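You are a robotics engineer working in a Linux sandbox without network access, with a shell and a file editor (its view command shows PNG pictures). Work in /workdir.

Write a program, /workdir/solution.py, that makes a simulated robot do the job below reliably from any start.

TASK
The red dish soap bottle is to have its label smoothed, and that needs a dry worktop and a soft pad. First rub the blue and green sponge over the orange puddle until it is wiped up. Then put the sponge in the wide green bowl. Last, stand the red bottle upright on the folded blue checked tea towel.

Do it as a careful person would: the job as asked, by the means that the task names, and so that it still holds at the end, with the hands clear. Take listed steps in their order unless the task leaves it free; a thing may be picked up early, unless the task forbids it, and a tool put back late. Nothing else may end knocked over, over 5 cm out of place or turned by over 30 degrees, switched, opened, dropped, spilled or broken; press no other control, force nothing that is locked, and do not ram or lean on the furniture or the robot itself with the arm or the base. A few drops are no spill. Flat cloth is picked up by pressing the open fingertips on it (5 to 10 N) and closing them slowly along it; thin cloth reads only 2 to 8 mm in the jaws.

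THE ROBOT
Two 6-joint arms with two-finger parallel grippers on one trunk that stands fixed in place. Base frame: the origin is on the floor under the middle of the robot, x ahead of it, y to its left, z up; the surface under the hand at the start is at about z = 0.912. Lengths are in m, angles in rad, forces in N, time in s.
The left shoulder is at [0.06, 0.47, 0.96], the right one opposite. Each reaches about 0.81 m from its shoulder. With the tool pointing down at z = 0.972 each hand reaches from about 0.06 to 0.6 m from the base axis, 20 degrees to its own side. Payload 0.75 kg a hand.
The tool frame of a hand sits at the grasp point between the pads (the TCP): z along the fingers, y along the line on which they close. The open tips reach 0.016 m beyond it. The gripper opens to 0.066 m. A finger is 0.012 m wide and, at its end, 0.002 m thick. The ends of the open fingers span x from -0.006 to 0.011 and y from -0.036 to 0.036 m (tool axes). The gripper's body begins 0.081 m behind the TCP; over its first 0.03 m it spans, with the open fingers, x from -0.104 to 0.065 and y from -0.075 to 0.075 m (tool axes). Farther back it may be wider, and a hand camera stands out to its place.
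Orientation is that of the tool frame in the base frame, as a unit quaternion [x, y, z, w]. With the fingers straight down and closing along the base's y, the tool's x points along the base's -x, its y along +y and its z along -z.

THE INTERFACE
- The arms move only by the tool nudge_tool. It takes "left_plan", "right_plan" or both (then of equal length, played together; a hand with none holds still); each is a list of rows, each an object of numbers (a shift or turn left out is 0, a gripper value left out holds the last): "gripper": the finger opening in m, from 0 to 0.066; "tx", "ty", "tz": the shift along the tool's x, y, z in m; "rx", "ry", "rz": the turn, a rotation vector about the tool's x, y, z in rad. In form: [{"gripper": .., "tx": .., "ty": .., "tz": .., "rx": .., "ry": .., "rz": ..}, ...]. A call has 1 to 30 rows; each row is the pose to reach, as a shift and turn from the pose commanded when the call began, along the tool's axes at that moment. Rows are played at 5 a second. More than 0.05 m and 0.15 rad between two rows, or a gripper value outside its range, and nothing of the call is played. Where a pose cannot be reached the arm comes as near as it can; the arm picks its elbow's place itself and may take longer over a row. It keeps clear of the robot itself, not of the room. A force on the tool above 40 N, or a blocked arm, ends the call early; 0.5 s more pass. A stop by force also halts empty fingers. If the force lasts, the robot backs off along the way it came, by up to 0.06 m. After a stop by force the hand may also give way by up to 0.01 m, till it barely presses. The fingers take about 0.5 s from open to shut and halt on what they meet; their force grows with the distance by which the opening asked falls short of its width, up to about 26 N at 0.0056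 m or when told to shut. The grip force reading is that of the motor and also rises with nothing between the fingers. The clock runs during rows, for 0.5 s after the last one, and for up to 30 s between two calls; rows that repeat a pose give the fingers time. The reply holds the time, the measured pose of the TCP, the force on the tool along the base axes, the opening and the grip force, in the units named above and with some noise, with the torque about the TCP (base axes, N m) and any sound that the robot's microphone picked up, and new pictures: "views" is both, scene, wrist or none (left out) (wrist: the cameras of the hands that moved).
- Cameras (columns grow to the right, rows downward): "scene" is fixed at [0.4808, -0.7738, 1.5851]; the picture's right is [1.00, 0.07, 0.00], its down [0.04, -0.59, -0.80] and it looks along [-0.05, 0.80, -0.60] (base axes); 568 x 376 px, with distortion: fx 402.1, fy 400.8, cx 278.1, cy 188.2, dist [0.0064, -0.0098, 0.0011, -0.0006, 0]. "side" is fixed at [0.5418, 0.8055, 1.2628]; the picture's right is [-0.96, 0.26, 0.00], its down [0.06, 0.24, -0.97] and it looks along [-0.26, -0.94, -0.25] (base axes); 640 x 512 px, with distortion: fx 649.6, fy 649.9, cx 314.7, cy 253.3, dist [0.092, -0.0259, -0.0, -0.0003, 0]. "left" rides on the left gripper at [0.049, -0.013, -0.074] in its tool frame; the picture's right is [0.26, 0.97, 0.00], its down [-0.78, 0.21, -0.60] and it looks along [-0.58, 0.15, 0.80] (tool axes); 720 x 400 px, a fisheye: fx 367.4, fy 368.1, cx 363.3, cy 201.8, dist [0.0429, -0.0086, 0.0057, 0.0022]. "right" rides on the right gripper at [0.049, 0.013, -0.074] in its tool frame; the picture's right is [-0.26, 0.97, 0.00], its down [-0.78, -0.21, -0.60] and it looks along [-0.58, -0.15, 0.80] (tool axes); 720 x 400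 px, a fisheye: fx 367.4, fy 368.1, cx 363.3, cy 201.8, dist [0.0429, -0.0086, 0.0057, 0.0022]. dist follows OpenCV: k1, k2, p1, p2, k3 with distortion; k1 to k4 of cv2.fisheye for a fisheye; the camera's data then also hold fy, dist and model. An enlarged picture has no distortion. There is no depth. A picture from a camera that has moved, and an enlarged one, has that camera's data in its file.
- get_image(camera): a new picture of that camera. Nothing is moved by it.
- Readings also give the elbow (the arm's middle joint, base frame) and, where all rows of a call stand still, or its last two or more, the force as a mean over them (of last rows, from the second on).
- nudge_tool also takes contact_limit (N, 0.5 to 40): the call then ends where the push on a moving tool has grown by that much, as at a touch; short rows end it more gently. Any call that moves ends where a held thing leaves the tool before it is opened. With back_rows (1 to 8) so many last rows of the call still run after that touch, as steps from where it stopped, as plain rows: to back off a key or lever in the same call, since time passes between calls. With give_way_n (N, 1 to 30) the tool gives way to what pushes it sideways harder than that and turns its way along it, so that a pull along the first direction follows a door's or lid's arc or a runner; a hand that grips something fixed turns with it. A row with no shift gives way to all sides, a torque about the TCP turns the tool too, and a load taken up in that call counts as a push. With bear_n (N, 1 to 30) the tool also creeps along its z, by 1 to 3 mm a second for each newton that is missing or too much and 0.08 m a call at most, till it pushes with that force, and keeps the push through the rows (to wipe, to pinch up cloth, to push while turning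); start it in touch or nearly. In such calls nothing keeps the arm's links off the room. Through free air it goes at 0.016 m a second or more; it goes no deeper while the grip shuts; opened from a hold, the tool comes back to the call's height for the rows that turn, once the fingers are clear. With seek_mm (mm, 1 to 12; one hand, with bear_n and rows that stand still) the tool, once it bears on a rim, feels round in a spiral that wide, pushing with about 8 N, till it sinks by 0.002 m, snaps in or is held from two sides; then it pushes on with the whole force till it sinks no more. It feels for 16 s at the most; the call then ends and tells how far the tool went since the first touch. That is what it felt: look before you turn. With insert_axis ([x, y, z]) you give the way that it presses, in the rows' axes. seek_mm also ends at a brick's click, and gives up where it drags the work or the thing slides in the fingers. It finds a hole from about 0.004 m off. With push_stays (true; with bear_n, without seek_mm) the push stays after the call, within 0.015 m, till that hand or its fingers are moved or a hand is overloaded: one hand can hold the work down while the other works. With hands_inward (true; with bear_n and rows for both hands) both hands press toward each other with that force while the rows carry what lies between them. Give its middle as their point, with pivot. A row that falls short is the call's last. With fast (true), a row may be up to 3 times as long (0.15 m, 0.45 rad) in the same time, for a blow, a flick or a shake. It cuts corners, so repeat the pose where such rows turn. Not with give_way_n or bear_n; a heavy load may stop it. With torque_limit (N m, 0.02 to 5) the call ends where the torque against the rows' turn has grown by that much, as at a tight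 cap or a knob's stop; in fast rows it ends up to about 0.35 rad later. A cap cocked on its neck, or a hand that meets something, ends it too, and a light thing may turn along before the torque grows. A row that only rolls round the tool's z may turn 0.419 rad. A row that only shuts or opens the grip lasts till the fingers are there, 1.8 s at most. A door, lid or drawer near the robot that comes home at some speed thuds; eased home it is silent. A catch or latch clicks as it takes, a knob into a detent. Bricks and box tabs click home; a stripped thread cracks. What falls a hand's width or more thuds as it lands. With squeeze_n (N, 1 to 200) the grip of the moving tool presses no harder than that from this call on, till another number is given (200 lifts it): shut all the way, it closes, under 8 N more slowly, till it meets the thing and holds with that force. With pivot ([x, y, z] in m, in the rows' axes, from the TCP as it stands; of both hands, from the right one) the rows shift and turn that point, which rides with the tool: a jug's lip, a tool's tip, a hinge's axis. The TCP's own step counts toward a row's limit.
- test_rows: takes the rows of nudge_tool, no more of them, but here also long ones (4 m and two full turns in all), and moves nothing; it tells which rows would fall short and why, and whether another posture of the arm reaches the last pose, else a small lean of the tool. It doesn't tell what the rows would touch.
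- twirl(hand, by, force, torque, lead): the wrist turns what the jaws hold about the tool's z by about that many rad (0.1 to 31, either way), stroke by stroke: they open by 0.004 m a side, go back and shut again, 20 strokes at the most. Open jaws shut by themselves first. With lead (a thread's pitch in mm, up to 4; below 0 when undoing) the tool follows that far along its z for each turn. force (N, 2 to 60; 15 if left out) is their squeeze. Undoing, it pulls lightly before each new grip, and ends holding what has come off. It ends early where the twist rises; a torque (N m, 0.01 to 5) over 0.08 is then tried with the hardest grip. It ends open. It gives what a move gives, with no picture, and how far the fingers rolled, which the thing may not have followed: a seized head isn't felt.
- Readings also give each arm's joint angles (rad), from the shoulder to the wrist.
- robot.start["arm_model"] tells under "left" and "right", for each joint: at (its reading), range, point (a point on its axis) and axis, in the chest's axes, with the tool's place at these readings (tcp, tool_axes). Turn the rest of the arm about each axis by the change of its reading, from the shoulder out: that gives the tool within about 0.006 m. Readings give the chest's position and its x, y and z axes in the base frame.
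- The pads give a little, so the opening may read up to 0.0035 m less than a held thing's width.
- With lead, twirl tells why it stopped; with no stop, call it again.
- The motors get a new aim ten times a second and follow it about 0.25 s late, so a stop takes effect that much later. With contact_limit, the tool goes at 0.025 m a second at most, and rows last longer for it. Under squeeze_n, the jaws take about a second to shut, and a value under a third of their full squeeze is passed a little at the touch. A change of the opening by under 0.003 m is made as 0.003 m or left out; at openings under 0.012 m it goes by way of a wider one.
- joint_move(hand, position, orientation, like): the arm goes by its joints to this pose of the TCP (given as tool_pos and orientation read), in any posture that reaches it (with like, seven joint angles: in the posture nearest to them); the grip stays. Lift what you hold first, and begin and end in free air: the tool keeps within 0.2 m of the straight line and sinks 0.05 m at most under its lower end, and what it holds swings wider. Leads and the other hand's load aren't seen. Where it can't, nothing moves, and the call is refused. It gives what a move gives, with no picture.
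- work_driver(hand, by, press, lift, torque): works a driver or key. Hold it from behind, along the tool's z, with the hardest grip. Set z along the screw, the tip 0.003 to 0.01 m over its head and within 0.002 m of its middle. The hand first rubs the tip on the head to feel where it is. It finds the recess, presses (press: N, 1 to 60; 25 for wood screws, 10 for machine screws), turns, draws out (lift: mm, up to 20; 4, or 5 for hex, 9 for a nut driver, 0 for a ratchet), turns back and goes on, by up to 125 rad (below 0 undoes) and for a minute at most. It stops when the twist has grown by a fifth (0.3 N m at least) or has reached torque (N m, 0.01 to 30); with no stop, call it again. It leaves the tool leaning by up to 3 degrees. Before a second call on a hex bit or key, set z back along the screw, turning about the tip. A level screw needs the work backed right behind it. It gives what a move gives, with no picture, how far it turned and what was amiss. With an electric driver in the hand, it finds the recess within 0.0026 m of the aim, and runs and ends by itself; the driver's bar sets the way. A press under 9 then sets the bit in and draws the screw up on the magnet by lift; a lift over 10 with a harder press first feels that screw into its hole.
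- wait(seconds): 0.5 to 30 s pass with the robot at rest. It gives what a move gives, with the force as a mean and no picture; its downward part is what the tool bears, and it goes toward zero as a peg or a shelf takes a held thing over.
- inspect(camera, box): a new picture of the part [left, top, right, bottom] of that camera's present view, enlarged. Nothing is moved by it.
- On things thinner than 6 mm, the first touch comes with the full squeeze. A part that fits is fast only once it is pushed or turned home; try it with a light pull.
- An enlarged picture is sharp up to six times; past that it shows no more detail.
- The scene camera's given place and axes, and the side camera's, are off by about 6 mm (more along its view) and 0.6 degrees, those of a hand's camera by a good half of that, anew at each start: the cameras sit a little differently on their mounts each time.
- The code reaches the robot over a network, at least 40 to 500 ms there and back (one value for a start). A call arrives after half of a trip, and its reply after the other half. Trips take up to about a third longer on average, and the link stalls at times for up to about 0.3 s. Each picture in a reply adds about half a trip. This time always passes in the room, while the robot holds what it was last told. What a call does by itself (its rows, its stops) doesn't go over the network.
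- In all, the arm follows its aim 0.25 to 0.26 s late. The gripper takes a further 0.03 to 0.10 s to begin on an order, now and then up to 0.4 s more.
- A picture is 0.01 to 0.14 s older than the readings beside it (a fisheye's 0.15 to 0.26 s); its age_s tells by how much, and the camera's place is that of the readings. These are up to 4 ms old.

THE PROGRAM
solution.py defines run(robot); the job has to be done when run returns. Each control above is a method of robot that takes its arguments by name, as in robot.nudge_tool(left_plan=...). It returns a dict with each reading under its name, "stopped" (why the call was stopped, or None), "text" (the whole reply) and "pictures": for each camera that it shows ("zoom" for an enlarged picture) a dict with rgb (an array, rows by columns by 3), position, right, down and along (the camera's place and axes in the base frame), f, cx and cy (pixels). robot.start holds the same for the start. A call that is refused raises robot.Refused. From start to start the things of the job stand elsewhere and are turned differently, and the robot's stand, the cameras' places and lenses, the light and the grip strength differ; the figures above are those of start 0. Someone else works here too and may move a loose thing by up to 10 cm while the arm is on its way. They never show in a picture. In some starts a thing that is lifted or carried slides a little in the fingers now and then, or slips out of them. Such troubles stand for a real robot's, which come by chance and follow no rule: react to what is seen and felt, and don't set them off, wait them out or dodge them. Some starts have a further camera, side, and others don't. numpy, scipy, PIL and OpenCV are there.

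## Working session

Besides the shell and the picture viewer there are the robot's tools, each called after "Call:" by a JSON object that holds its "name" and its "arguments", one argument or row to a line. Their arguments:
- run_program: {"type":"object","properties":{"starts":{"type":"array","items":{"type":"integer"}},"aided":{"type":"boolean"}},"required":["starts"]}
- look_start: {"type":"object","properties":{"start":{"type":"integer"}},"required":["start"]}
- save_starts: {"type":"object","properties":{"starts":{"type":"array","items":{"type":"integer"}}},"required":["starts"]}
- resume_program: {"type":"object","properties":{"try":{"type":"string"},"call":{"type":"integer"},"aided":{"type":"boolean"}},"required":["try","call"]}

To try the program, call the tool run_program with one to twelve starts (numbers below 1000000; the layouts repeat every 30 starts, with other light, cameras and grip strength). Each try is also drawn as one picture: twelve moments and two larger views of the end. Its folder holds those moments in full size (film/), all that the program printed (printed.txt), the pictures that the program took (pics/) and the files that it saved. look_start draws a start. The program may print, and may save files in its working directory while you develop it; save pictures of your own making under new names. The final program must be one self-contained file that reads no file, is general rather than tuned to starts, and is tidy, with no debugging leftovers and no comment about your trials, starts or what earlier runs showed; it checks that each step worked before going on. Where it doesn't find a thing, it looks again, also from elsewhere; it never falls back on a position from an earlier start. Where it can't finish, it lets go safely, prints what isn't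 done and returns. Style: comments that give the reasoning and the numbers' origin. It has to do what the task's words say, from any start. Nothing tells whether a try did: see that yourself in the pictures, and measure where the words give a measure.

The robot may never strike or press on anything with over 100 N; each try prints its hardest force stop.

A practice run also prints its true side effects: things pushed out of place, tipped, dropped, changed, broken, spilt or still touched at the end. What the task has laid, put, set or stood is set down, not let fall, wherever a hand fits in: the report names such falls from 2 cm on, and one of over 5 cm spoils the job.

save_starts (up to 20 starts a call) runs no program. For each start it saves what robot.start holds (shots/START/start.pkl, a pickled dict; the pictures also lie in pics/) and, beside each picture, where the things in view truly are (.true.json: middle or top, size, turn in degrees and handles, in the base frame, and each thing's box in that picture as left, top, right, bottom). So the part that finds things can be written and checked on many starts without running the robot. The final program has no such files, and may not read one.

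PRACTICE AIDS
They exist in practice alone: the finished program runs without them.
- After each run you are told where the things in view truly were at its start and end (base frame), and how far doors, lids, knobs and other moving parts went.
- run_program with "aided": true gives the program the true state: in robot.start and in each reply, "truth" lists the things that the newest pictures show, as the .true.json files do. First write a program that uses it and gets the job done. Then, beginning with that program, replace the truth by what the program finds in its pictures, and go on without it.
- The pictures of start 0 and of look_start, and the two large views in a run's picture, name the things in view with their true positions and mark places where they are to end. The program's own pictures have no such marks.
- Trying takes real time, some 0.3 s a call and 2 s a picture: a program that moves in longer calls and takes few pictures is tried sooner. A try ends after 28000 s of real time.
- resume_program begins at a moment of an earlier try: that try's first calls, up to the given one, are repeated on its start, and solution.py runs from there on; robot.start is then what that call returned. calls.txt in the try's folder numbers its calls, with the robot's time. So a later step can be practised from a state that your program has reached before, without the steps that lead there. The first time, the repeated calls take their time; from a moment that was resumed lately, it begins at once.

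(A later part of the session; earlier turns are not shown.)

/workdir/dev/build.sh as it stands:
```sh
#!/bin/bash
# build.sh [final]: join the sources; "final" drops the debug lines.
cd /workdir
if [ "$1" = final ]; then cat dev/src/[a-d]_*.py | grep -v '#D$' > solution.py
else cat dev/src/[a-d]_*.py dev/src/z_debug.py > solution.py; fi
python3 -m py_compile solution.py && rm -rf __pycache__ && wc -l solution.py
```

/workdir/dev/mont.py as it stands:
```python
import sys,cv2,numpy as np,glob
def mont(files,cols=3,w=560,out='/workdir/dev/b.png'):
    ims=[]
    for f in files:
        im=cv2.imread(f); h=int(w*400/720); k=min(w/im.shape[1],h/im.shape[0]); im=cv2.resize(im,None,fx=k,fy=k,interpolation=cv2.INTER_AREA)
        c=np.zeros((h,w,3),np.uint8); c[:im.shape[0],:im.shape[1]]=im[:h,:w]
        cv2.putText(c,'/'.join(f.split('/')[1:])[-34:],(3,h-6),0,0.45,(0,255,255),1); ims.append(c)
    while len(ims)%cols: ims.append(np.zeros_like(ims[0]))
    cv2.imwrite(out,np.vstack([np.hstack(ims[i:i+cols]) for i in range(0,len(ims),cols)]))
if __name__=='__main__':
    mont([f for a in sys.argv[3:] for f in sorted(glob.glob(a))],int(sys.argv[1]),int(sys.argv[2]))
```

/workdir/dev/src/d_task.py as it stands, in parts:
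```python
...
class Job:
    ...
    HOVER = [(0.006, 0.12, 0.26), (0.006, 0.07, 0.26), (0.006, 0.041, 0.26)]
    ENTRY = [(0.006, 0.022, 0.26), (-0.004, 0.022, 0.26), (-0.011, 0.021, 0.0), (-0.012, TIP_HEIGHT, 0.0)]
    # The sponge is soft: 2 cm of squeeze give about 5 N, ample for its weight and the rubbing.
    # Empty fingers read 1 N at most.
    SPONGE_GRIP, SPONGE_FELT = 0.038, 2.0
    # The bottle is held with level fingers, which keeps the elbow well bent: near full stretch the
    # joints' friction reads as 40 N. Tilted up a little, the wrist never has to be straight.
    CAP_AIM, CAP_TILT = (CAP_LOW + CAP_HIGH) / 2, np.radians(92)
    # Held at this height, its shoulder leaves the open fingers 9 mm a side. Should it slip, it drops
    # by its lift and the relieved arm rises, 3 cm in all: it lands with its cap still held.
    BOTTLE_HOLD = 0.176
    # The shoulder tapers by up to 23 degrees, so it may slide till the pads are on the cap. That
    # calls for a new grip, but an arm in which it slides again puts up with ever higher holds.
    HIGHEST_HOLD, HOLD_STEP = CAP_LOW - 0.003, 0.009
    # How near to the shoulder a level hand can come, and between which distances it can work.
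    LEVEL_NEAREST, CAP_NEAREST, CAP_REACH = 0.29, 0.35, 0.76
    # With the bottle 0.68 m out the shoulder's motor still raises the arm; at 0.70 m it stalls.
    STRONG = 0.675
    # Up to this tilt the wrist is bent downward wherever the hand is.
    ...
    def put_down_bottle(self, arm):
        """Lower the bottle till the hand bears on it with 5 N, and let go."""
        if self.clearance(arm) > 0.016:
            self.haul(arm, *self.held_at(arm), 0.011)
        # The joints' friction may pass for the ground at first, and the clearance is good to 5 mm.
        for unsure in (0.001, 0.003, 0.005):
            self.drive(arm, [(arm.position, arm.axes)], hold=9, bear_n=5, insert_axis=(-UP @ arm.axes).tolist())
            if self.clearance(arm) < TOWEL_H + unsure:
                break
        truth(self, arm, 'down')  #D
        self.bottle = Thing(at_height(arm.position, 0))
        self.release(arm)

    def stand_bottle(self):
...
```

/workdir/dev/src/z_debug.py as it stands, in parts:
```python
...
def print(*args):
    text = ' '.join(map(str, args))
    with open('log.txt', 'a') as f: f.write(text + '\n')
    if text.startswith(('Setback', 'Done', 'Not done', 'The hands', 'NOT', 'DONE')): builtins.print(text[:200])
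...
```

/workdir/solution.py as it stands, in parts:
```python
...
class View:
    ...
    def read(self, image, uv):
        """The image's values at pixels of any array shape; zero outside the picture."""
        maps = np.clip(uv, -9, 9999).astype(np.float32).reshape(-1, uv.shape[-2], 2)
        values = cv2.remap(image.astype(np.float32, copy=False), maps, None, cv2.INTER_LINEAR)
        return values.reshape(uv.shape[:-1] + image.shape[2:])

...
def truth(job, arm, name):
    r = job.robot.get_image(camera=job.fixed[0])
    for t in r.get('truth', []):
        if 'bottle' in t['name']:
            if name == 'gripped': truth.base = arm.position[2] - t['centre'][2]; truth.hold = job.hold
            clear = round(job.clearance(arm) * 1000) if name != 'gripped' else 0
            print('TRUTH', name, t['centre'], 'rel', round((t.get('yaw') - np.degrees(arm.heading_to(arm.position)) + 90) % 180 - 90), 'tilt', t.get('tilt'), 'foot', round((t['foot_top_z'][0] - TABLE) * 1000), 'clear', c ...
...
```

```bash
cd /workdir && python3 - <<'E'
import glob,re
import numpy as np
for f in sorted(glob.glob('runs/050_start*/log.txt')+glob.glob('runs/047_start*/log.txt')):
    L=[l for l in open(f) if not l.startswith(('JOINTS','TEXT'))]
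    for i,l in enumerate(L):
        if l.startswith('TRUTH down'):
            def z(l):
                m=re.search(r'p \[([^\]]*)\] err \[([^\]]*)\] rot \[([^\]]*)\]',l)
                return (float(m[1].split()[2]),[float(x) for x in m[2].split()],[float(x) for x in m[3].split()]) if m else None
            j=i-1
            while 'bear_n' in L[j]: j-=1
            seq=[z(x) for x in L[i-1:i+4] if z(x)]
            w=re.search(r'true (-?\d+)',l)[1]
            print(f[5:8],f[14:-8].rjust(6),'true',w.rjust(3),'bears',i-1-j,'rot',round(np.hypot(*seq[0][2][:2]),1),'dz open/rise/back',[round((s[0]-seq[0][0])*1000) for s in seq[1:]],'xy',[round(np.hypot(*s[1][:2])) for s in seq[1:]])
E
```

```text
047   1031 true   0 bears 1 rot 2.3 dz open/rise/back [0, 8, 13] xy [0, 3, 2]
047   1031 true   0 bears 1 rot 1.6 dz open/rise/back [1, 13, 24] xy [0, 3, 1]
047 271840 true  31 bears 1 rot 2.8 dz open/rise/back [-4, 10, 5] xy [0, 2, 3]
047 271840 true  -2 bears 1 rot 1.9 dz open/rise/back [0, 12, 19] xy [0, 2, 2]
047 271840 true   0 bears 1 rot 2.2 dz open/rise/back [-1, 11, 22] xy [2, 3, 1]
047 512346 true   0 bears 1 rot 1.8 dz open/rise/back [1, 8, 17] xy [2, 3, 1]
047 512346 true  32 bears 1 rot 2.4 dz open/rise/back [-5, 2, 5] xy [1, 5, 3]
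047 512346 true  32 bears 1 rot 2.5 dz open/rise/back [0, 4, 6] xy [0, 4, 2]
047 512346 true  35 bears 1 rot 2.4 dz open/rise/back [-6, 0, 4] xy [1, 4, 2]
047 512346 true   0 bears 1 rot 1.8 dz open/rise/back [1, 6, 18] xy [0, 4, 1]
047 512346 true   0 bears 1 rot 1.1 dz open/rise/back [1, 12, 20] xy [1, 3, 1]
047 512346 true   0 bears 1 rot 2.1 dz open/rise/back [0, 5, 17] xy [0, 4, 2]
047 512346 true   5 bears 1 rot 2.0 dz open/rise/back [0, 11, 21] xy [0, 4, 3]
047    544 true   0 bears 1 rot 2.1 dz open/rise/back [0, 5, 13] xy [0, 3, 1]
047    544 true  40 bears 4 rot 0.1 dz open/rise/back [-7, -9, 1] xy [1, 5, 2]
047    544 true   0 bears 1 rot 1.3 dz open/rise/back [0, 18, 29] xy [0, 3, 3]
047    602 true  33 bears 3 rot 0.2 dz open/rise/back [-2, 9, 22] xy [0, 3, 2]
047    602 true   0 bears 1 rot 1.6 dz open/rise/back [2, 16, 28] xy [0, 1, 0]
047    636 true   1 bears 1 rot 1.3 dz open/rise/back [3, 13, 21] xy [1, 4, 1]
047    636 true   2 bears 1 rot 1.3 dz open/rise/back [1, 12, 19] xy [1, 3, 1]
047    636 true  20 bears 1 rot 2.1 dz open/rise/back [2, 9, 17] xy [0, 3, 1]
047    636 true  24 bears 1 rot 2.8 dz open/rise/back [-2, 8, 7] xy [0, 2, 2]
047    636 true  46 bears 1 rot 1.7 dz open/rise/back [-1, 9, 17] xy [0, 2, 1]
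047    636 true   0 bears 1 rot 1.7 dz open/rise/back [1, 12, 16] xy [0, 2, 1]
047    636 true  34 bears 1 rot 3.4 dz open/rise/back [0, 4, 16] xy [0, 4, 2]
047    636 true  10 bears 1 rot 2.2 dz open/rise/back [0, 12, 23] xy [1, 4, 3]
047    640 true  31 bears 1 rot 2.8 dz open/rise/back [-6, 7, 7] xy [0, 2, 2]
047    640 true  30 bears 1 rot 1.5 dz open/rise/back [0, 16, 18] xy [0, 1, 0]
047    640 true   1 bears 1 rot 1.6 dz open/rise/back [0, 8, 15] xy [0, 3, 2]
047    640 true   1 bears 1 rot 1.6 dz open/rise/back [1, 7, 20] xy [2, 4, 2]
047    640 true   0 bears 1 rot 2.2 dz open/rise/back [0, 11, 22] xy [1, 3, 3]
047    648 true  19 bears 1 rot 2.1 dz open/rise/back [-1, 5, 13] xy [0, 2, 1]
047    648 true   1 bears 1 rot 2.3 dz open/rise/back [0, 13, 12] xy [0, 3, 0]
047    648 true   1 bears 1 rot 2.0 dz open/rise/back [0, 15, 28] xy [0, 2, 1]
050 271840 true   1 bears 2 rot 0.4 dz open/rise/back [-2, 8, 9] xy [0, 2, 3]
050 271840 true  29 bears 1 rot 3.5 dz open/rise/back [-3, -14] xy [0, 5]
050 271840 true   0 bears 1 rot 2.2 dz open/rise/back [1, 11, 20] xy [0, 3, 2]
050  42003 true   7 bears 2 rot 0.6 dz open/rise/back [0, 9, 9] xy [0, 3, 2]
050  42003 true  21 bears 1 rot 3.1 dz open/rise/back [1, 1, 10] xy [0, 5, 1]
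050  42003 true  19 bears 1 rot 1.7 dz open/rise/back [3, 13, 24] xy [1, 5, 2]
050  43027 true   0 bears 2 rot 0.7 dz open/rise/back [-1, 2, 8] xy [0, 3, 1]
050  43027 true   0 bears 1 rot 2.2 dz open/rise/back [1, 10, 21] xy [0, 4, 2]
050  44028 true  19 bears 1 rot 2.5 dz open/rise/back [0, 7, 19] xy [0, 2, 2]
050  44028 true  21 bears 2 rot 0.3 dz open/rise/back [1, 12, 25] xy [0, 3, 1]
050 512346 true   1 bears 1 rot 1.5 dz open/rise/back [1, 11, 17] xy [0, 3, 0]
050 512346 true   0 bears 1 rot 1.5 dz open/rise/back [0, 9, 20] xy [0, 4, 2]
050 512346 true   3 bears 3 rot 0.1 dz open/rise/back [0, 7, 19] xy [0, 3, 1]
050    544 true  35 bears 1 rot 2.1 dz open/rise/back [-9, -6, -5] xy [1, 5, 1]
050    544 true   7 bears 1 rot 1.6 dz open/rise/back [0, 8, 14] xy [0, 3, 2]
050    544 true   1 bears 1 rot 1.4 dz open/rise/back [0, 18, 28] xy [0, 2, 1]
050    602 true   1 bears 2 rot 0.3 dz open/rise/back [-1, 7, 19] xy [0, 3, 1]
050    636 true   1 bears 1 rot 2.1 dz open/rise/back [0, 9, 13] xy [0, 4, 1]
050    636 true  18 bears 1 rot 3.0 dz open/rise/back [0, 8, 12] xy [0, 3, 0]
050    636 true  13 bears 1 rot 2.1 dz open/rise/back [0, 13, 16] xy [0, 3, 1]
050    636 true  34 bears 1 rot 1.6 dz open/rise/back [0, 4, 17] xy [0, 6, 2]
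050    636 true  26 bears 3 rot 0.0 dz open/rise/back [0, 8, 20] xy [0, 5, 2]
```

```bash
cd /workdir && python3 - <<'E'
p='dev/src/d_task.py'; s=open(p).read()
def rep(a,b):
    global s
    assert s.count(a)==1,(s.count(a),a)
    s=s.replace(a,b)
rep('''        truth(self, arm, 'down')  #D
''','''        truth(self, arm, 'down')  #D
        # After pressing down, the command leads shoulder and elbow that way.
        arm.lag = arm.FREE[1] * [0, 1, 1]
''')
rep('''    # Held at this height, its shoulder leaves the open fingers 9 mm a side. Should it slip, it drops
    # by its lift and the relieved arm rises, 3 cm in all: it lands with its cap still held.
''','''    # Held at this height, its shoulder leaves the open fingers 9 mm a side. Should it slip, it drops
    # by its lift and the relieved arm rises, 35 mm in all: it lands with its cap still held.
''')
open(p,'w').write(s)
E
dev/build.sh final && awk 'length>120{print FILENAME": "FNR": "length}' solution.py; cp solution.py dev/final_v3.py; rm -rf dev/src_v3; cp -r dev/src dev/src_v3; python3 -c "
for s in [60006,61030,62013,63007,64008,65014,66005,67018,68019,69011,70003,71025]: print(s%30,end=' ')"
```

```text
1535 solution.py
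6 10 3 7 18 4 5 28 9 11 13 15 
```

Call:
{"name": "run_program", "arguments": {
  "starts": [60006,61030,62013,63007,64008,65014,66005,67018,68019,69011,70003,71025]
}}

```text
start 60006: the program ran to its end; ended at 247 s after 175 calls; force stops 0; side effects: none; picture: runs/051_start60006/film.png
truly, at the start (base frame, m): block sponge middle [0.488, -0.197, 0.928]; pasta bowl middle [0.65, -0.2, 0.934], turned -90.0 degrees; dish soap squeeze bottle middle [0.638, 0.029, 1.024], turned 169.0 degrees; tea towel middle [0.518, 0.25, 0.915], its own corners [[0.393, 0.092, 0.913], [0.398, 0.093, 0.915], [0.397, 0.1, 0.916], [0.397, 0.105, 0.918]], 26% lying open; dishwasher program dial middle [0.335, -0.395, 0.795], turned to 0.0 degrees (shut 0.0, open 240.0)
truly, at the end (base frame, m): block sponge middle [0.66, -0.198, 0.94]; pasta bowl middle [0.651, -0.203, 0.934], turned -95.0 degrees; dish soap squeeze bottle middle [0.539, 0.26, 1.027], turned -174.0 degrees; tea towel middle [0.518, 0.25, 0.915], its own corners [[0.393, 0.092, 0.913], [0.398, 0.093, 0.915], [0.397, 0.1, 0.916], [0.397, 0.105, 0.918]], 26% lying open; dishwasher program dial middle [0.335, -0.395, 0.795], turned to 0.0 degrees (shut 0.0, open 240.0); tumbler middle [0.49, -0.54, 0.958], turned -90.0 degrees
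truly, parts that move: dishwasher program dial turns from 0 (shut) to 240 (open) degrees: 0 at the start, 0 to 0 on the way, 0 at the end; top left unit drawer slides from 0 (shut) to 600 (open) mm: 0 at the start, 0 to 0 on the way, 0 at the end; second left unit drawer slides from 0 (shut) to 600 (open) mm: 0 at the start, 0 to 0 on the way, 0 at the end; dial turns from 0 (shut) to 355 (open) degrees: 0 at the start, 0 to 0 on the way, 0 at the end
Done: the puddle is wiped up, the sponge is in the bowl, and the bottle stands on the towel.

start 61030: the program ran to its end; ended at 279 s after 185 calls; force stops 0; side effects: none; picture: runs/051_start61030/film.png
truly, at the start (base frame, m): block sponge middle [0.377, -0.235, 0.928]; pasta bowl middle [0.65, -0.2, 0.934], turned -90.0 degrees; dish soap squeeze bottle middle [0.601, 0.043, 1.024], turned -174.0 degrees; tea towel middle [0.518, 0.25, 0.915], its own corners [[0.393, 0.092, 0.913], [0.398, 0.093, 0.915], [0.397, 0.1, 0.916], [0.397, 0.105, 0.918]], 26% lying open; dishwasher program dial middle [0.335, -0.395, 0.795], turned to 0.0 degrees (shut 0.0, open 240.0)
truly, at the end (base frame, m): block sponge middle [0.653, -0.199, 0.937]; pasta bowl middle [0.65, -0.2, 0.934], turned -90.0 degrees; dish soap squeeze bottle middle [0.533, 0.269, 1.027], turned -160.0 degrees; tea towel middle [0.518, 0.25, 0.915], its own corners [[0.393, 0.092, 0.913], [0.398, 0.093, 0.915], [0.397, 0.1, 0.916], [0.397, 0.105, 0.918]], 26% lying open; dishwasher program dial middle [0.335, -0.395, 0.795], turned to 0.0 degrees (shut 0.0, open 240.0); tumbler middle [0.49, -0.54, 0.958], turned -90.0 degrees
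truly, parts that move: dishwasher program dial turns from 0 (shut) to 240 (open) degrees: 0 at the start, 0 to 0 on the way, 0 at the end; top left unit drawer slides from 0 (shut) to 600 (open) mm: 0 at the start, 0 to 0 on the way, 0 at the end; second left unit drawer slides from 0 (shut) to 600 (open) mm: 0 at the start, 0 to 0 on the way, 0 at the end; dial turns from 0 (shut) to 355 (open) degrees: 0 at the start, 0 to 0 on the way, 0 at the end
Done: the puddle is wiped up, the sponge is in the bowl, and the bottle stands on the towel.

start 62013: the program ran to its end; ended at 198 s after 144 calls; force stops 0; side effects: none; picture: runs/051_start62013/film.png
truly, at the start (base frame, m): block sponge middle [0.467, -0.315, 0.928]; pasta bowl middle [0.65, -0.25, 0.934], turned -90.0 degrees; dish soap squeeze bottle middle [0.63, -0.084, 1.024], turned -2.0 degrees; tea towel middle [0.518, 0.2, 0.915], its own corners [[0.393, 0.042, 0.913], [0.398, 0.043, 0.915], [0.397, 0.05, 0.916], [0.397, 0.055, 0.918]], 26% lying open; dishwasher program dial middle [0.335, -0.445, 0.795], turned to 0.0 degrees (shut 0.0, open 240.0)
truly, at the end (base frame, m): block sponge middle [0.651, -0.243, 0.938]; pasta bowl middle [0.65, -0.25, 0.934], turned -90.0 degrees; dish soap squeeze bottle middle [0.526, 0.208, 1.027], turned 32.0 degrees; tea towel middle [0.518, 0.2, 0.915], its own corners [[0.393, 0.042, 0.913], [0.398, 0.043, 0.915], [0.397, 0.05, 0.916], [0.397, 0.055, 0.918]], 26% lying open; dishwasher program dial middle [0.335, -0.445, 0.795], turned to 0.0 degrees (shut 0.0, open 240.0); tumbler middle [0.49, -0.59, 0.958], turned -90.0 degrees
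truly, parts that move: dishwasher program dial turns from 0 (shut) to 240 (open) degrees: 0 at the start, 0 to 0 on the way, 0 at the end; top left unit drawer slides from 0 (shut) to 600 (open) mm: 0 at the start, 0 to 0 on the way, 0 at the end; second left unit drawer slides from 0 (shut) to 600 (open) mm: 0 at the start, 0 to 0 on the way, 0 at the end; dial turns from 0 (shut) to 355 (open) degrees: 0 at the start, 0 to 0 on the way, 0 at the end
Done: the puddle is wiped up, the sponge is in the bowl, and the bottle stands on the towel.

start 63007: the program ran to its end; ended at 271 s after 183 calls; force stops 0; side effects: none; picture: runs/051_start63007/film.png
truly, at the start (base frame, m): block sponge middle [0.364, -0.32, 0.928]; pasta bowl middle [0.65, -0.25, 0.934], turned -90.0 degrees; dish soap squeeze bottle middle [0.588, -0.03, 1.024], turned 148.0 degrees; tea towel middle [0.518, 0.2, 0.915], its own corners [[0.393, 0.042, 0.913], [0.398, 0.043, 0.915], [0.397, 0.05, 0.916], [0.397, 0.055, 0.918]], 26% lying open; dishwasher program dial middle [0.335, -0.445, 0.795], turned to 0.0 degrees (shut 0.0, open 240.0)
truly, at the end (base frame, m): block sponge middle [0.659, -0.259, 0.941]; pasta bowl middle [0.65, -0.25, 0.934], turned -90.0 degrees; dish soap squeeze bottle middle [0.535, 0.212, 1.027], turned 168.0 degrees; tea towel middle [0.518, 0.2, 0.915], its own corners [[0.393, 0.042, 0.913], [0.398, 0.043, 0.915], [0.397, 0.05, 0.916], [0.398, 0.055, 0.918]], 26% lying open; dishwasher program dial middle [0.335, -0.445, 0.795], turned to 0.0 degrees (shut 0.0, open 240.0); tumbler middle [0.49, -0.59, 0.958], turned -90.0 degrees
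truly, parts that move: dishwasher program dial turns from 0 (shut) to 240 (open) degrees: 0 at the start, 0 to 0 on the way, 0 at the end; top left unit drawer slides from 0 (shut) to 600 (open) mm: 0 at the start, 0 to 0 on the way, 0 at the end; dishwasher power button slides from 0 (shut) to 2 (open) mm: -0 at the start, -0 to -0 on the way, -0 at the end; dishwasher start button slides from 0 (shut) to 2 (open) mm: -0 at the start, -0 to -0 on the way, -0 at the end; second left unit drawer slides from 0 (shut) to 600 (open) mm: 0 at the start, 0 to 0 on the way, 0 at the end; dial turns from 0 (shut) to 355 (open) degrees: 0 at the start, 0 to 0 on the way, 0 at the end
Setback: the bottle has slid in the fingers.
Done: the puddle is wiped up, the sponge is in the bowl, and the bottle stands on the towel.

start 64008: the program ran to its end; ended at 178 s after 131 calls; force stops 0; side effects: none; picture: runs/051_start64008/film.png
truly, at the start (base frame, m): block sponge middle [0.423, -0.119, 0.928]; pasta bowl middle [0.65, -0.15, 0.934], turned -90.0 degrees; dish soap squeeze bottle middle [0.589, 0.045, 1.024], turned 41.0 degrees; tea towel middle [0.518, 0.3, 0.915], its own corners [[0.393, 0.142, 0.913], [0.398, 0.143, 0.915], [0.397, 0.15, 0.916], [0.397, 0.155, 0.918]], 26% lying open; dishwasher program dial middle [0.335, -0.345, 0.795], turned to 0.0 degrees (shut 0.0, open 240.0)
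truly, at the end (base frame, m): block sponge middle [0.657, -0.146, 0.939]; pasta bowl middle [0.65, -0.15, 0.934], turned -90.0 degrees; dish soap squeeze bottle middle [0.528, 0.312, 1.027], turned 63.0 degrees; tea towel middle [0.518, 0.3, 0.915], its own corners [[0.393, 0.142, 0.913], [0.398, 0.143, 0.915], [0.397, 0.15, 0.916], [0.397, 0.155, 0.918]], 26% lying open; dishwasher program dial middle [0.335, -0.345, 0.795], turned to 0.0 degrees (shut 0.0, open 240.0); tumbler middle [0.49, -0.49, 0.958], turned -90.0 degrees
truly, parts that move: dishwasher program dial turns from 0 (shut) to 240 (open) degrees: 0 at the start, 0 to 0 on the way, 0 at the end; top left unit drawer slides from 0 (shut) to 600 (open) mm: 0 at the start, 0 to 0 on the way, 0 at the end; second left unit drawer slides from 0 (shut) to 600 (open) mm: 0 at the start, 0 to 0 on the way, 0 at the end; dial turns from 0 (shut) to 355 (open) degrees: 0 at the start, 0 to 0 on the way, 0 at the end
Done: the puddle is wiped up, the sponge is in the bowl, and the bottle stands on the towel.

start 65014: the program ran to its end; ended at 201 s after 150 calls; force stops 0; side effects: none; picture: runs/051_start65014/film.png
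truly, at the start (base frame, m): block sponge middle [0.339, -0.168, 0.928]; pasta bowl middle [0.6, -0.2, 0.934], turned -90.0 degrees; dish soap squeeze bottle middle [0.563, -0.024, 1.024], turned 101.0 degrees; tea towel middle [0.468, 0.25, 0.915], its own corners [[0.343, 0.092, 0.913], [0.348, 0.093, 0.915], [0.347, 0.1, 0.916], [0.347, 0.105, 0.918]], 26% lying open; dishwasher program dial middle [0.285, -0.395, 0.795], turned to 0.0 degrees (shut 0.0, open 240.0); tumbler middle [0.44, -0.54, 0.958], turned -90.0 degrees
truly, at the end (base frame, m): block sponge middle [0.602, -0.199, 0.937]; pasta bowl middle [0.6, -0.2, 0.934], turned -90.0 degrees; dish soap squeeze bottle middle [0.467, 0.242, 1.027], turned 126.0 degrees; tea towel middle [0.468, 0.25, 0.915], its own corners [[0.343, 0.092, 0.913], [0.348, 0.093, 0.915], [0.347, 0.1, 0.916], [0.347, 0.105, 0.918]], 26% lying open; dishwasher program dial middle [0.285, -0.395, 0.795], turned to 0.0 degrees (shut 0.0, open 240.0); tumbler middle [0.44, -0.54, 0.958], turned -90.0 degrees
truly, parts that move: dishwasher program dial turns from 0 (shut) to 240 (open) degrees: 0 at the start, 0 to 0 on the way, 0 at the end; top left unit drawer slides from 0 (shut) to 600 (open) mm: 0 at the start, 0 to 0 on the way, 0 at the end; second left unit drawer slides from 0 (shut) to 600 (open) mm: 0 at the start, 0 to 0 on the way, 0 at the end; dial turns from 0 (shut) to 355 (open) degrees: 0 at the start, 0 to 0 on the way, 0 at the end
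Done: the puddle is wiped up, the sponge is in the bowl, and the bottle stands on the towel.

start 66005: the program ran to its end; ended at 172 s after 111 calls; force stops 0; side effects: none; picture: runs/051_start66005/film.png
truly, at the start (base frame, m): block sponge middle [0.332, -0.26, 0.928]; pasta bowl middle [0.55, -0.15, 0.934], turned -90.0 degrees; dish soap squeeze bottle middle [0.467, 0.081, 1.024], turned -121.0 degrees; tea towel middle [0.418, 0.3, 0.915], its own corners [[0.293, 0.142, 0.913], [0.298, 0.143, 0.915], [0.297, 0.15, 0.916], [0.297, 0.155, 0.918]], 26% lying open; tumbler middle [0.39, -0.49, 0.958], turned -90.0 degrees
truly, at the end (base frame, m): block sponge middle [0.547, -0.142, 0.939]; pasta bowl middle [0.55, -0.15, 0.934], turned -90.0 degrees; dish soap squeeze bottle middle [0.419, 0.292, 1.027], turned -103.0 degrees; tea towel middle [0.418, 0.3, 0.915], its own corners [[0.293, 0.142, 0.913], [0.298, 0.143, 0.915], [0.297, 0.15, 0.916], [0.297, 0.155, 0.918]], 26% lying open; tumbler middle [0.39, -0.49, 0.958], turned -90.0 degrees; dishwasher program dial middle [0.235, -0.345, 0.795], turned to 0.0 degrees (shut 0.0, open 240.0)
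truly, parts that move: dishwasher program dial turns from 0 (shut) to 240 (open) degrees: 0 at the start, 0 to 0 on the way, 0 at the end; top left unit drawer slides from 0 (shut) to 600 (open) mm: 0 at the start, 0 to 0 on the way, 0 at the end; second left unit drawer slides from 0 (shut) to 600 (open) mm: 0 at the start, 0 to 0 on the way, 0 at the end; dial turns from 0 (shut) to 355 (open) degrees: 0 at the start, 0 to 0 on the way, 0 at the end
Done: the puddle is wiped up, the sponge is in the bowl, and the bottle stands on the towel.

start 67018: the program ran to its end; ended at 177 s after 120 calls; force stops 0; side effects: none; picture: runs/051_start67018/film.png
truly, at the start (base frame, m): block sponge middle [0.375, -0.267, 0.928]; pasta bowl middle [0.55, -0.2, 0.934], turned -90.0 degrees; dish soap squeeze bottle middle [0.493, -0.02, 1.024], turned -155.0 degrees; tea towel middle [0.418, 0.25, 0.915], its own corners [[0.293, 0.092, 0.913], [0.298, 0.093, 0.915], [0.297, 0.1, 0.916], [0.297, 0.105, 0.918]], 26% lying open; dishwasher program dial middle [0.235, -0.395, 0.795], turned to 0.0 degrees (shut 0.0, open 240.0); tumbler middle [0.39, -0.54, 0.958], turned -90.0 degrees
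truly, at the end (base frame, m): block sponge middle [0.557, -0.211, 0.94]; pasta bowl middle [0.55, -0.2, 0.934], turned -90.0 degrees; dish soap squeeze bottle middle [0.42, 0.25, 1.028], turned -138.0 degrees; tea towel middle [0.418, 0.25, 0.915], its own corners [[0.293, 0.092, 0.913], [0.298, 0.093, 0.915], [0.297, 0.1, 0.916], [0.297, 0.105, 0.918]], 26% lying open; dishwasher program dial middle [0.235, -0.395, 0.795], turned to 0.0 degrees (shut 0.0, open 240.0); tumbler middle [0.39, -0.54, 0.958], turned -90.0 degrees
truly, parts that move: dishwasher program dial turns from 0 (shut) to 240 (open) degrees: 0 at the start, 0 to 0 on the way, 0 at the end; top left unit drawer slides from 0 (shut) to 600 (open) mm: 0 at the start, 0 to 0 on the way, 0 at the end; second left unit drawer slides from 0 (shut) to 600 (open) mm: 0 at the start, 0 to 0 on the way, 0 at the end; dial turns from 0 (shut) to 355 (open) degrees: 0 at the start, 0 to 0 on the way, 0 at the end
Done: the puddle is wiped up, the sponge is in the bowl, and the bottle stands on the towel.

start 68019: the program ran to its end; ended at 155 s after 106 calls; force stops 0; side effects: none; picture: runs/051_start68019/film.png
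truly, at the start (base frame, m): block sponge middle [0.306, -0.244, 0.928]; pasta bowl middle [0.6, -0.15, 0.934], turned -90.0 degrees; dish soap squeeze bottle middle [0.531, 0.086, 1.024], turned -10.0 degrees; tea towel middle [0.468, 0.3, 0.915], its own corners [[0.343, 0.142, 0.913], [0.348, 0.143, 0.915], [0.347, 0.15, 0.916], [0.347, 0.155, 0.918]], 26% lying open; dishwasher power button middle [0.294, -0.285, 0.789], slid to -0.0 (shut 0.0, open 0.002); dishwasher program dial middle [0.285, -0.345, 0.795], turned to 0.0 degrees (shut 0.0, open 240.0)
truly, at the end (base frame, m): block sponge middle [0.605, -0.144, 0.939]; pasta bowl middle [0.6, -0.15, 0.934], turned -90.0 degrees; dish soap squeeze bottle middle [0.489, 0.304, 1.027], turned 5.0 degrees; tea towel middle [0.468, 0.3, 0.915], its own corners [[0.343, 0.142, 0.913], [0.348, 0.143, 0.915], [0.347, 0.15, 0.916], [0.347, 0.155, 0.918]], 26% lying open; dishwasher power button middle [0.294, -0.285, 0.789], slid to -0.0 (shut 0.0, open 0.002); dishwasher program dial middle [0.285, -0.345, 0.795], turned to 0.0 degrees (shut 0.0, open 240.0); tumbler middle [0.44, -0.49, 0.958], turned -90.0 degrees
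truly, parts that move: dishwasher power button slides from 0 (shut) to 2 (open) mm: -0 at the start, -0 to -0 on the way, -0 at the end; dishwasher program dial turns from 0 (shut) to 240 (open) degrees: 0 at the start, 0 to 0 on the way, 0 at the end; top left unit drawer slides from 0 (shut) to 600 (open) mm: 0 at the start, 0 to 0 on the way, 0 at the end; dishwasher start button slides from 0 (shut) to 2 (open) mm: -0 at the start, -0 to -0 on the way, -0 at the end; second left unit drawer slides from 0 (shut) to 600 (open) mm: 0 at the start, 0 to 0 on the way, 0 at the end; dial turns from 0 (shut) to 355 (open) degrees: 0 at the start, 0 to 0 on the way, 0 at the end
Done: the puddle is wiped up, the sponge is in the bowl, and the bottle stands on the towel.

start 69011: the program ran to its end; ended at 194 s after 136 calls; force stops 0; side effects: none; picture: runs/051_start69011/film.png
truly, at the start (base frame, m): block sponge middle [0.355, -0.325, 0.928]; pasta bowl middle [0.65, -0.25, 0.934], turned -90.0 degrees; dish soap squeeze bottle middle [0.604, -0.078, 1.024], turned 165.0 degrees; tea towel middle [0.518, 0.2, 0.915], its own corners [[0.393, 0.042, 0.913], [0.398, 0.043, 0.915], [0.397, 0.05, 0.916], [0.397, 0.055, 0.918]], 26% lying open; dishwasher program dial middle [0.335, -0.445, 0.795], turned to 0.0 degrees (shut 0.0, open 240.0)
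truly, at the end (base frame, m): block sponge middle [0.653, -0.253, 0.937]; pasta bowl middle [0.65, -0.25, 0.934], turned -90.0 degrees; dish soap squeeze bottle middle [0.532, 0.208, 1.027], turned -174.0 degrees; tea towel middle [0.518, 0.2, 0.915], its own corners [[0.393, 0.042, 0.913], [0.398, 0.043, 0.915], [0.397, 0.05, 0.916], [0.397, 0.055, 0.918]], 26% lying open; dishwasher program dial middle [0.335, -0.445, 0.795], turned to 0.0 degrees (shut 0.0, open 240.0); tumbler middle [0.49, -0.59, 0.958], turned -90.0 degrees
truly, parts that move: dishwasher program dial turns from 0 (shut) to 240 (open) degrees: 0 at the start, 0 to 0 on the way, 0 at the end; top left unit drawer slides from 0 (shut) to 600 (open) mm: 0 at the start, 0 to 0 on the way, 0 at the end; dishwasher power button slides from 0 (shut) to 2 (open) mm: -0 at the start, -0 to -0 on the way, -0 at the end; dishwasher start button slides from 0 (shut) to 2 (open) mm: -0 at the start, -0 to -0 on the way, -0 at the end; second left unit drawer slides from 0 (shut) to 600 (open) mm: 0 at the start, 0 to 0 on the way, 0 at the end; dial turns from 0 (shut) to 355 (open) degrees: 0 at the start, 0 to 0 on the way, 0 at the end
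Done: the puddle is wiped up, the sponge is in the bowl, and the bottle stands on the towel.

start 70003: the program ran to its end; ended at 284 s after 191 calls; force stops 0; side effects: none; picture: runs/051_start70003/film.png
truly, at the start (base frame, m): block sponge middle [0.32, -0.2, 0.928]; pasta bowl middle [0.6, -0.2, 0.934], turned -90.0 degrees; dish soap squeeze bottle middle [0.59, -0.007, 1.024], turned -167.0 degrees; tea towel middle [0.468, 0.25, 0.915], its own corners [[0.343, 0.092, 0.913], [0.348, 0.093, 0.915], [0.347, 0.1, 0.916], [0.347, 0.105, 0.918]], 26% lying open
truly, at the end (base frame, m): block sponge middle [0.598, -0.2, 0.936]; pasta bowl middle [0.6, -0.2, 0.934], turned -90.0 degrees; dish soap squeeze bottle middle [0.483, 0.249, 1.027], turned -148.0 degrees; tea towel middle [0.469, 0.25, 0.915], its own corners [[0.343, 0.093, 0.913], [0.348, 0.094, 0.915], [0.347, 0.101, 0.916], [0.349, 0.106, 0.918]], 26% lying open; dishwasher program dial middle [0.285, -0.395, 0.795], turned to 0.0 degrees (shut 0.0, open 240.0); tumbler middle [0.44, -0.54, 0.958], turned -90.0 degrees
truly, parts that move: dishwasher program dial turns from 0 (shut) to 240 (open) degrees: 0 at the start, 0 to 0 on the way, 0 at the end; top left unit drawer slides from 0 (shut) to 600 (open) mm: 0 at the start, 0 to 0 on the way, 0 at the end; dishwasher power button slides from 0 (shut) to 2 (open) mm: -0 at the start, -0 to -0 on the way, -0 at the end; second left unit drawer slides from 0 (shut) to 600 (open) mm: 0 at the start, 0 to 0 on the way, 0 at the end; dial turns from 0 (shut) to 355 (open) degrees: 0 at the start, 0 to 0 on the way, 0 at the end
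Setback: the bottle has slid in the fingers.
Setback: the bottle has slid in the fingers.
Done: the puddle is wiped up, the sponge is in the bowl, and the bottle stands on the towel.

start 71025: the program ran to its end; ended at 235 s after 169 calls; force stops 0; side effects: none; picture: runs/051_start71025/film.png
truly, at the start (base frame, m): block sponge middle [0.341, -0.272, 0.928]; pasta bowl middle [0.6, -0.2, 0.934], turned -90.0 degrees; dish soap squeeze bottle middle [0.591, -0.001, 1.024], turned 16.0 degrees; tea towel middle [0.468, 0.25, 0.915], its own corners [[0.343, 0.092, 0.913], [0.348, 0.093, 0.915], [0.347, 0.1, 0.916], [0.347, 0.105, 0.918]], 26% lying open; tumbler middle [0.44, -0.54, 0.958], turned -90.0 degrees
truly, at the end (base frame, m): block sponge middle [0.603, -0.199, 0.937]; pasta bowl middle [0.6, -0.2, 0.934], turned -90.0 degrees; dish soap squeeze bottle middle [0.48, 0.245, 1.027], turned 51.0 degrees; tea towel middle [0.469, 0.25, 0.915], its own corners [[0.344, 0.092, 0.913], [0.349, 0.094, 0.915], [0.349, 0.1, 0.916], [0.349, 0.105, 0.918]], 26% lying open; dishwasher program dial middle [0.285, -0.395, 0.795], turned to 0.0 degrees (shut 0.0, open 240.0); tumbler middle [0.44, -0.54, 0.958], turned -90.0 degrees
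truly, parts that move: top left unit drawer slides from 0 (shut) to 600 (open) mm: 0 at the start, 0 to 0 on the way, 0 at the end; dishwasher program dial turns from 0 (shut) to 240 (open) degrees: 0 at the start, 0 to 0 on the way, 0 at the end; second left unit drawer slides from 0 (shut) to 600 (open) mm: 0 at the start, 0 to 0 on the way, 0 at the end; dial turns from 0 (shut) to 355 (open) degrees: 0 at the start, 0 to 0 on the way, 0 at the end
Setback: the bottle has slid in the fingers.
Done: the puddle is wiped up, the sponge is in the bowl, and the bottle stands on the towel.
```

```bash
cd /workdir && ls runs/051_start60006/film; python3 dev/mont.py 4 480 $(for d in runs/051_*; do ls $d/film/00_* $d/film/11_*; done)
```

```text
00_0s.png
01_14s.png
02_32s.png
03_70s.png
04_84s.png
05_97s.png
06_126s.png
07_152s.png
08_189s.png
09_213s.png
10_238s.png
11_247s.png
```

View /workdir/dev/b.png

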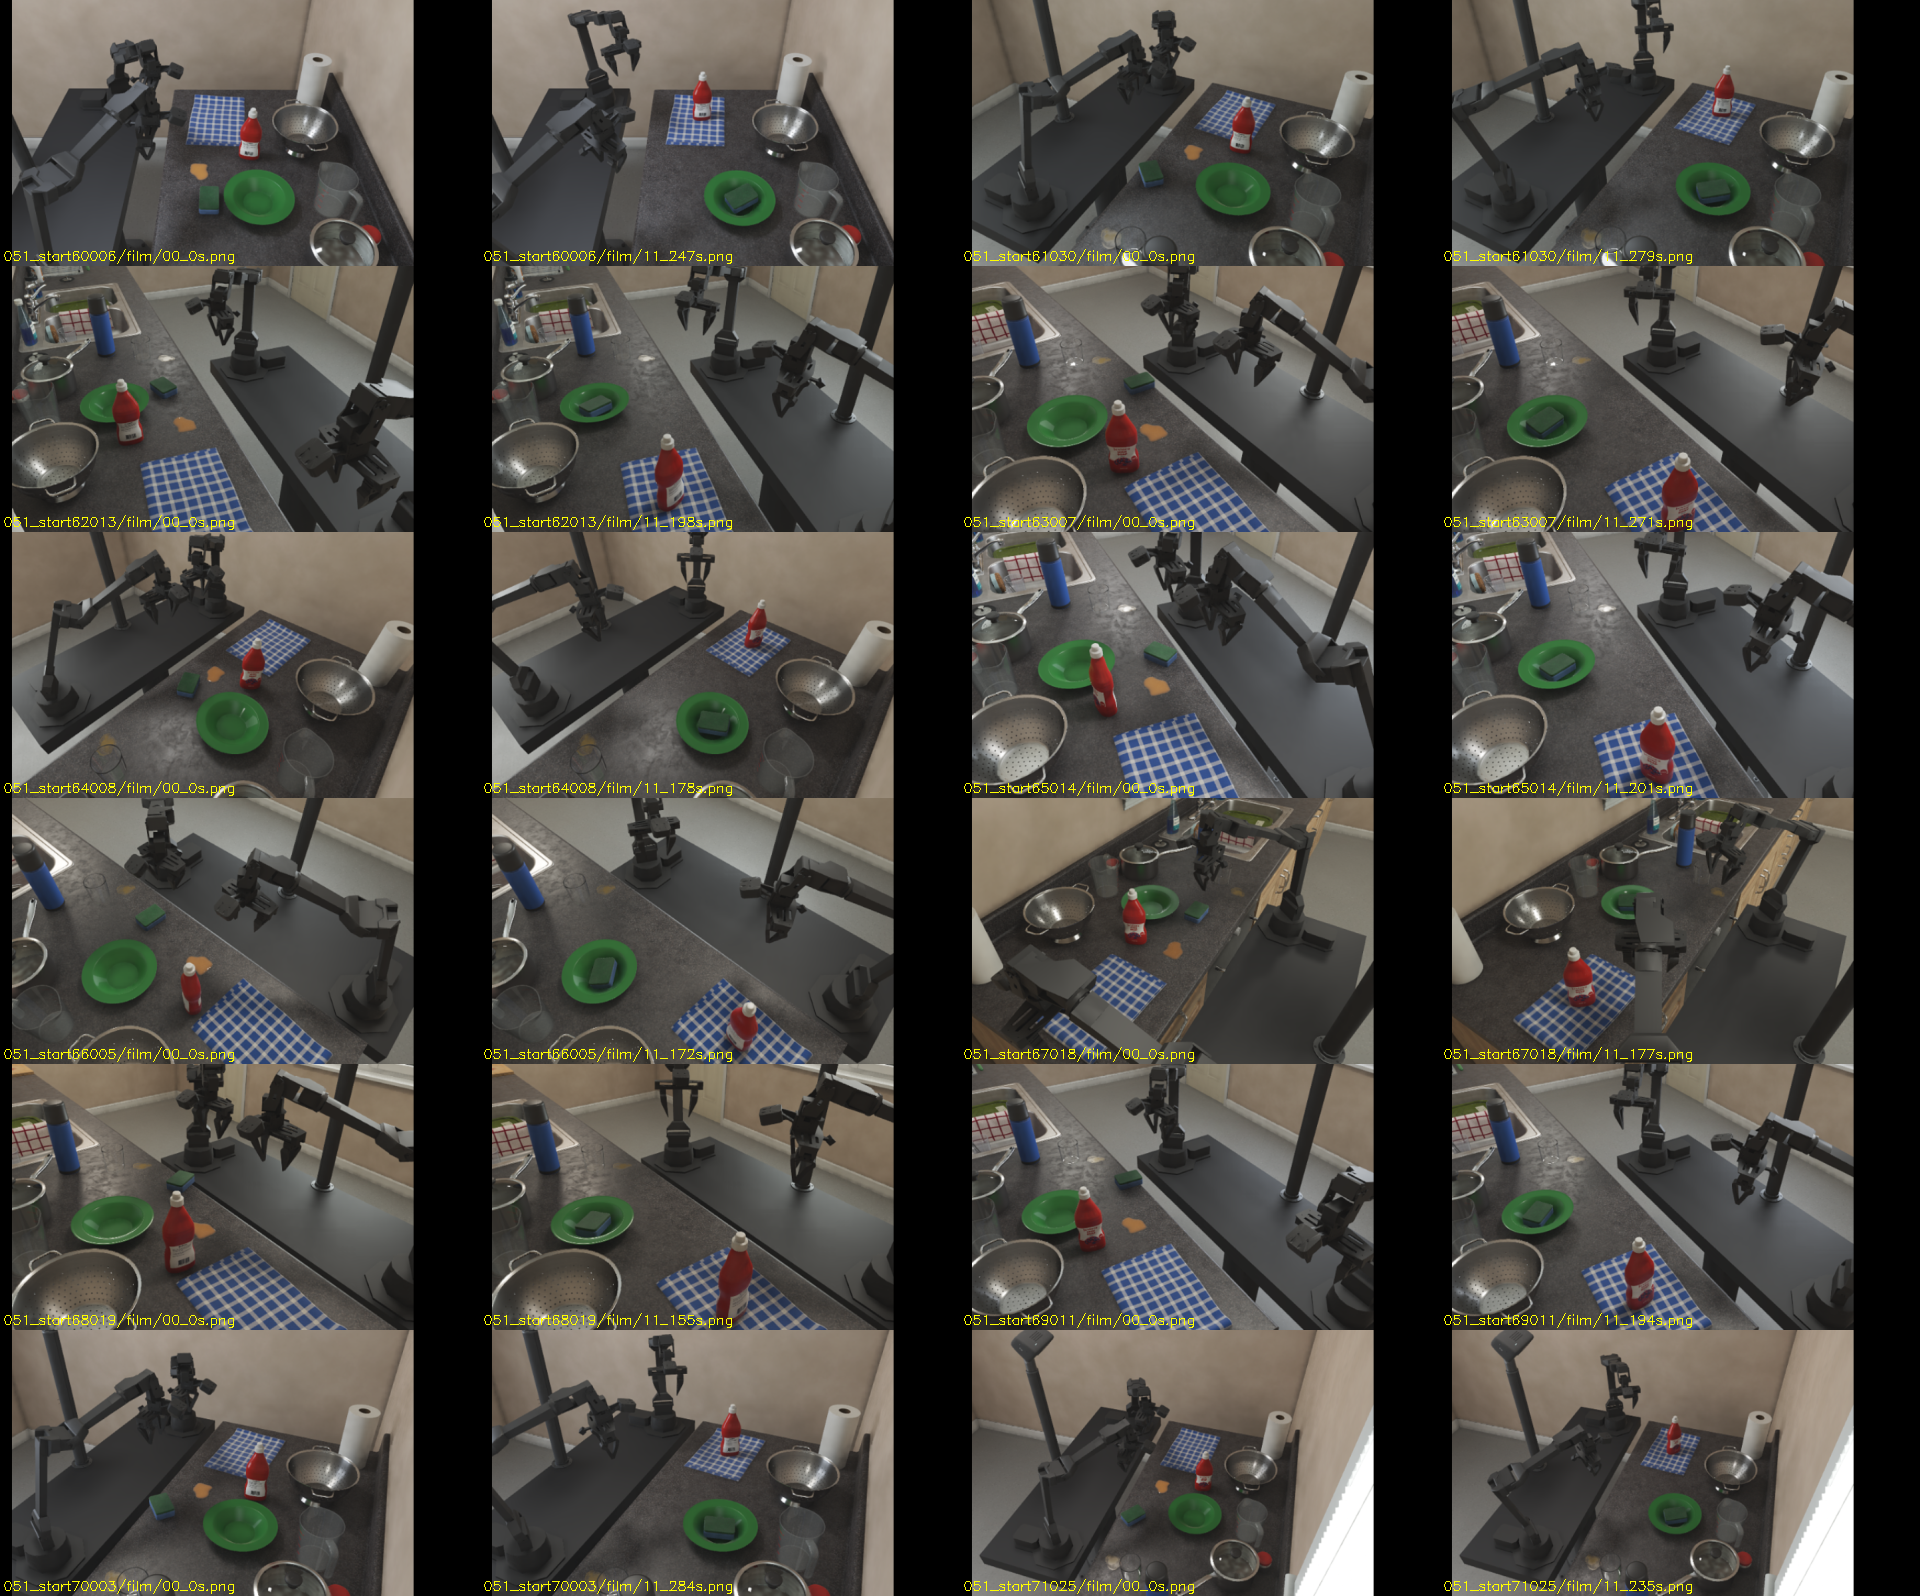

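```bash
cd /workdir && python3 dev/mont.py 2 760 runs/051_start67018/pics/000_side.png $(ls runs/051_start67018/pics/*_side.png | tail -1) runs/051_start67018/film/07_* runs/051_start67018/film/09_*; python3 -c "
for s in [72000,73021,74012,75008,76002,77024,78016,79007,80029,81020,82011,83002]: print(s%30,end=' ')"
```

```text
0 1 2 8 12 14 16 17 19 20 21 22 
```

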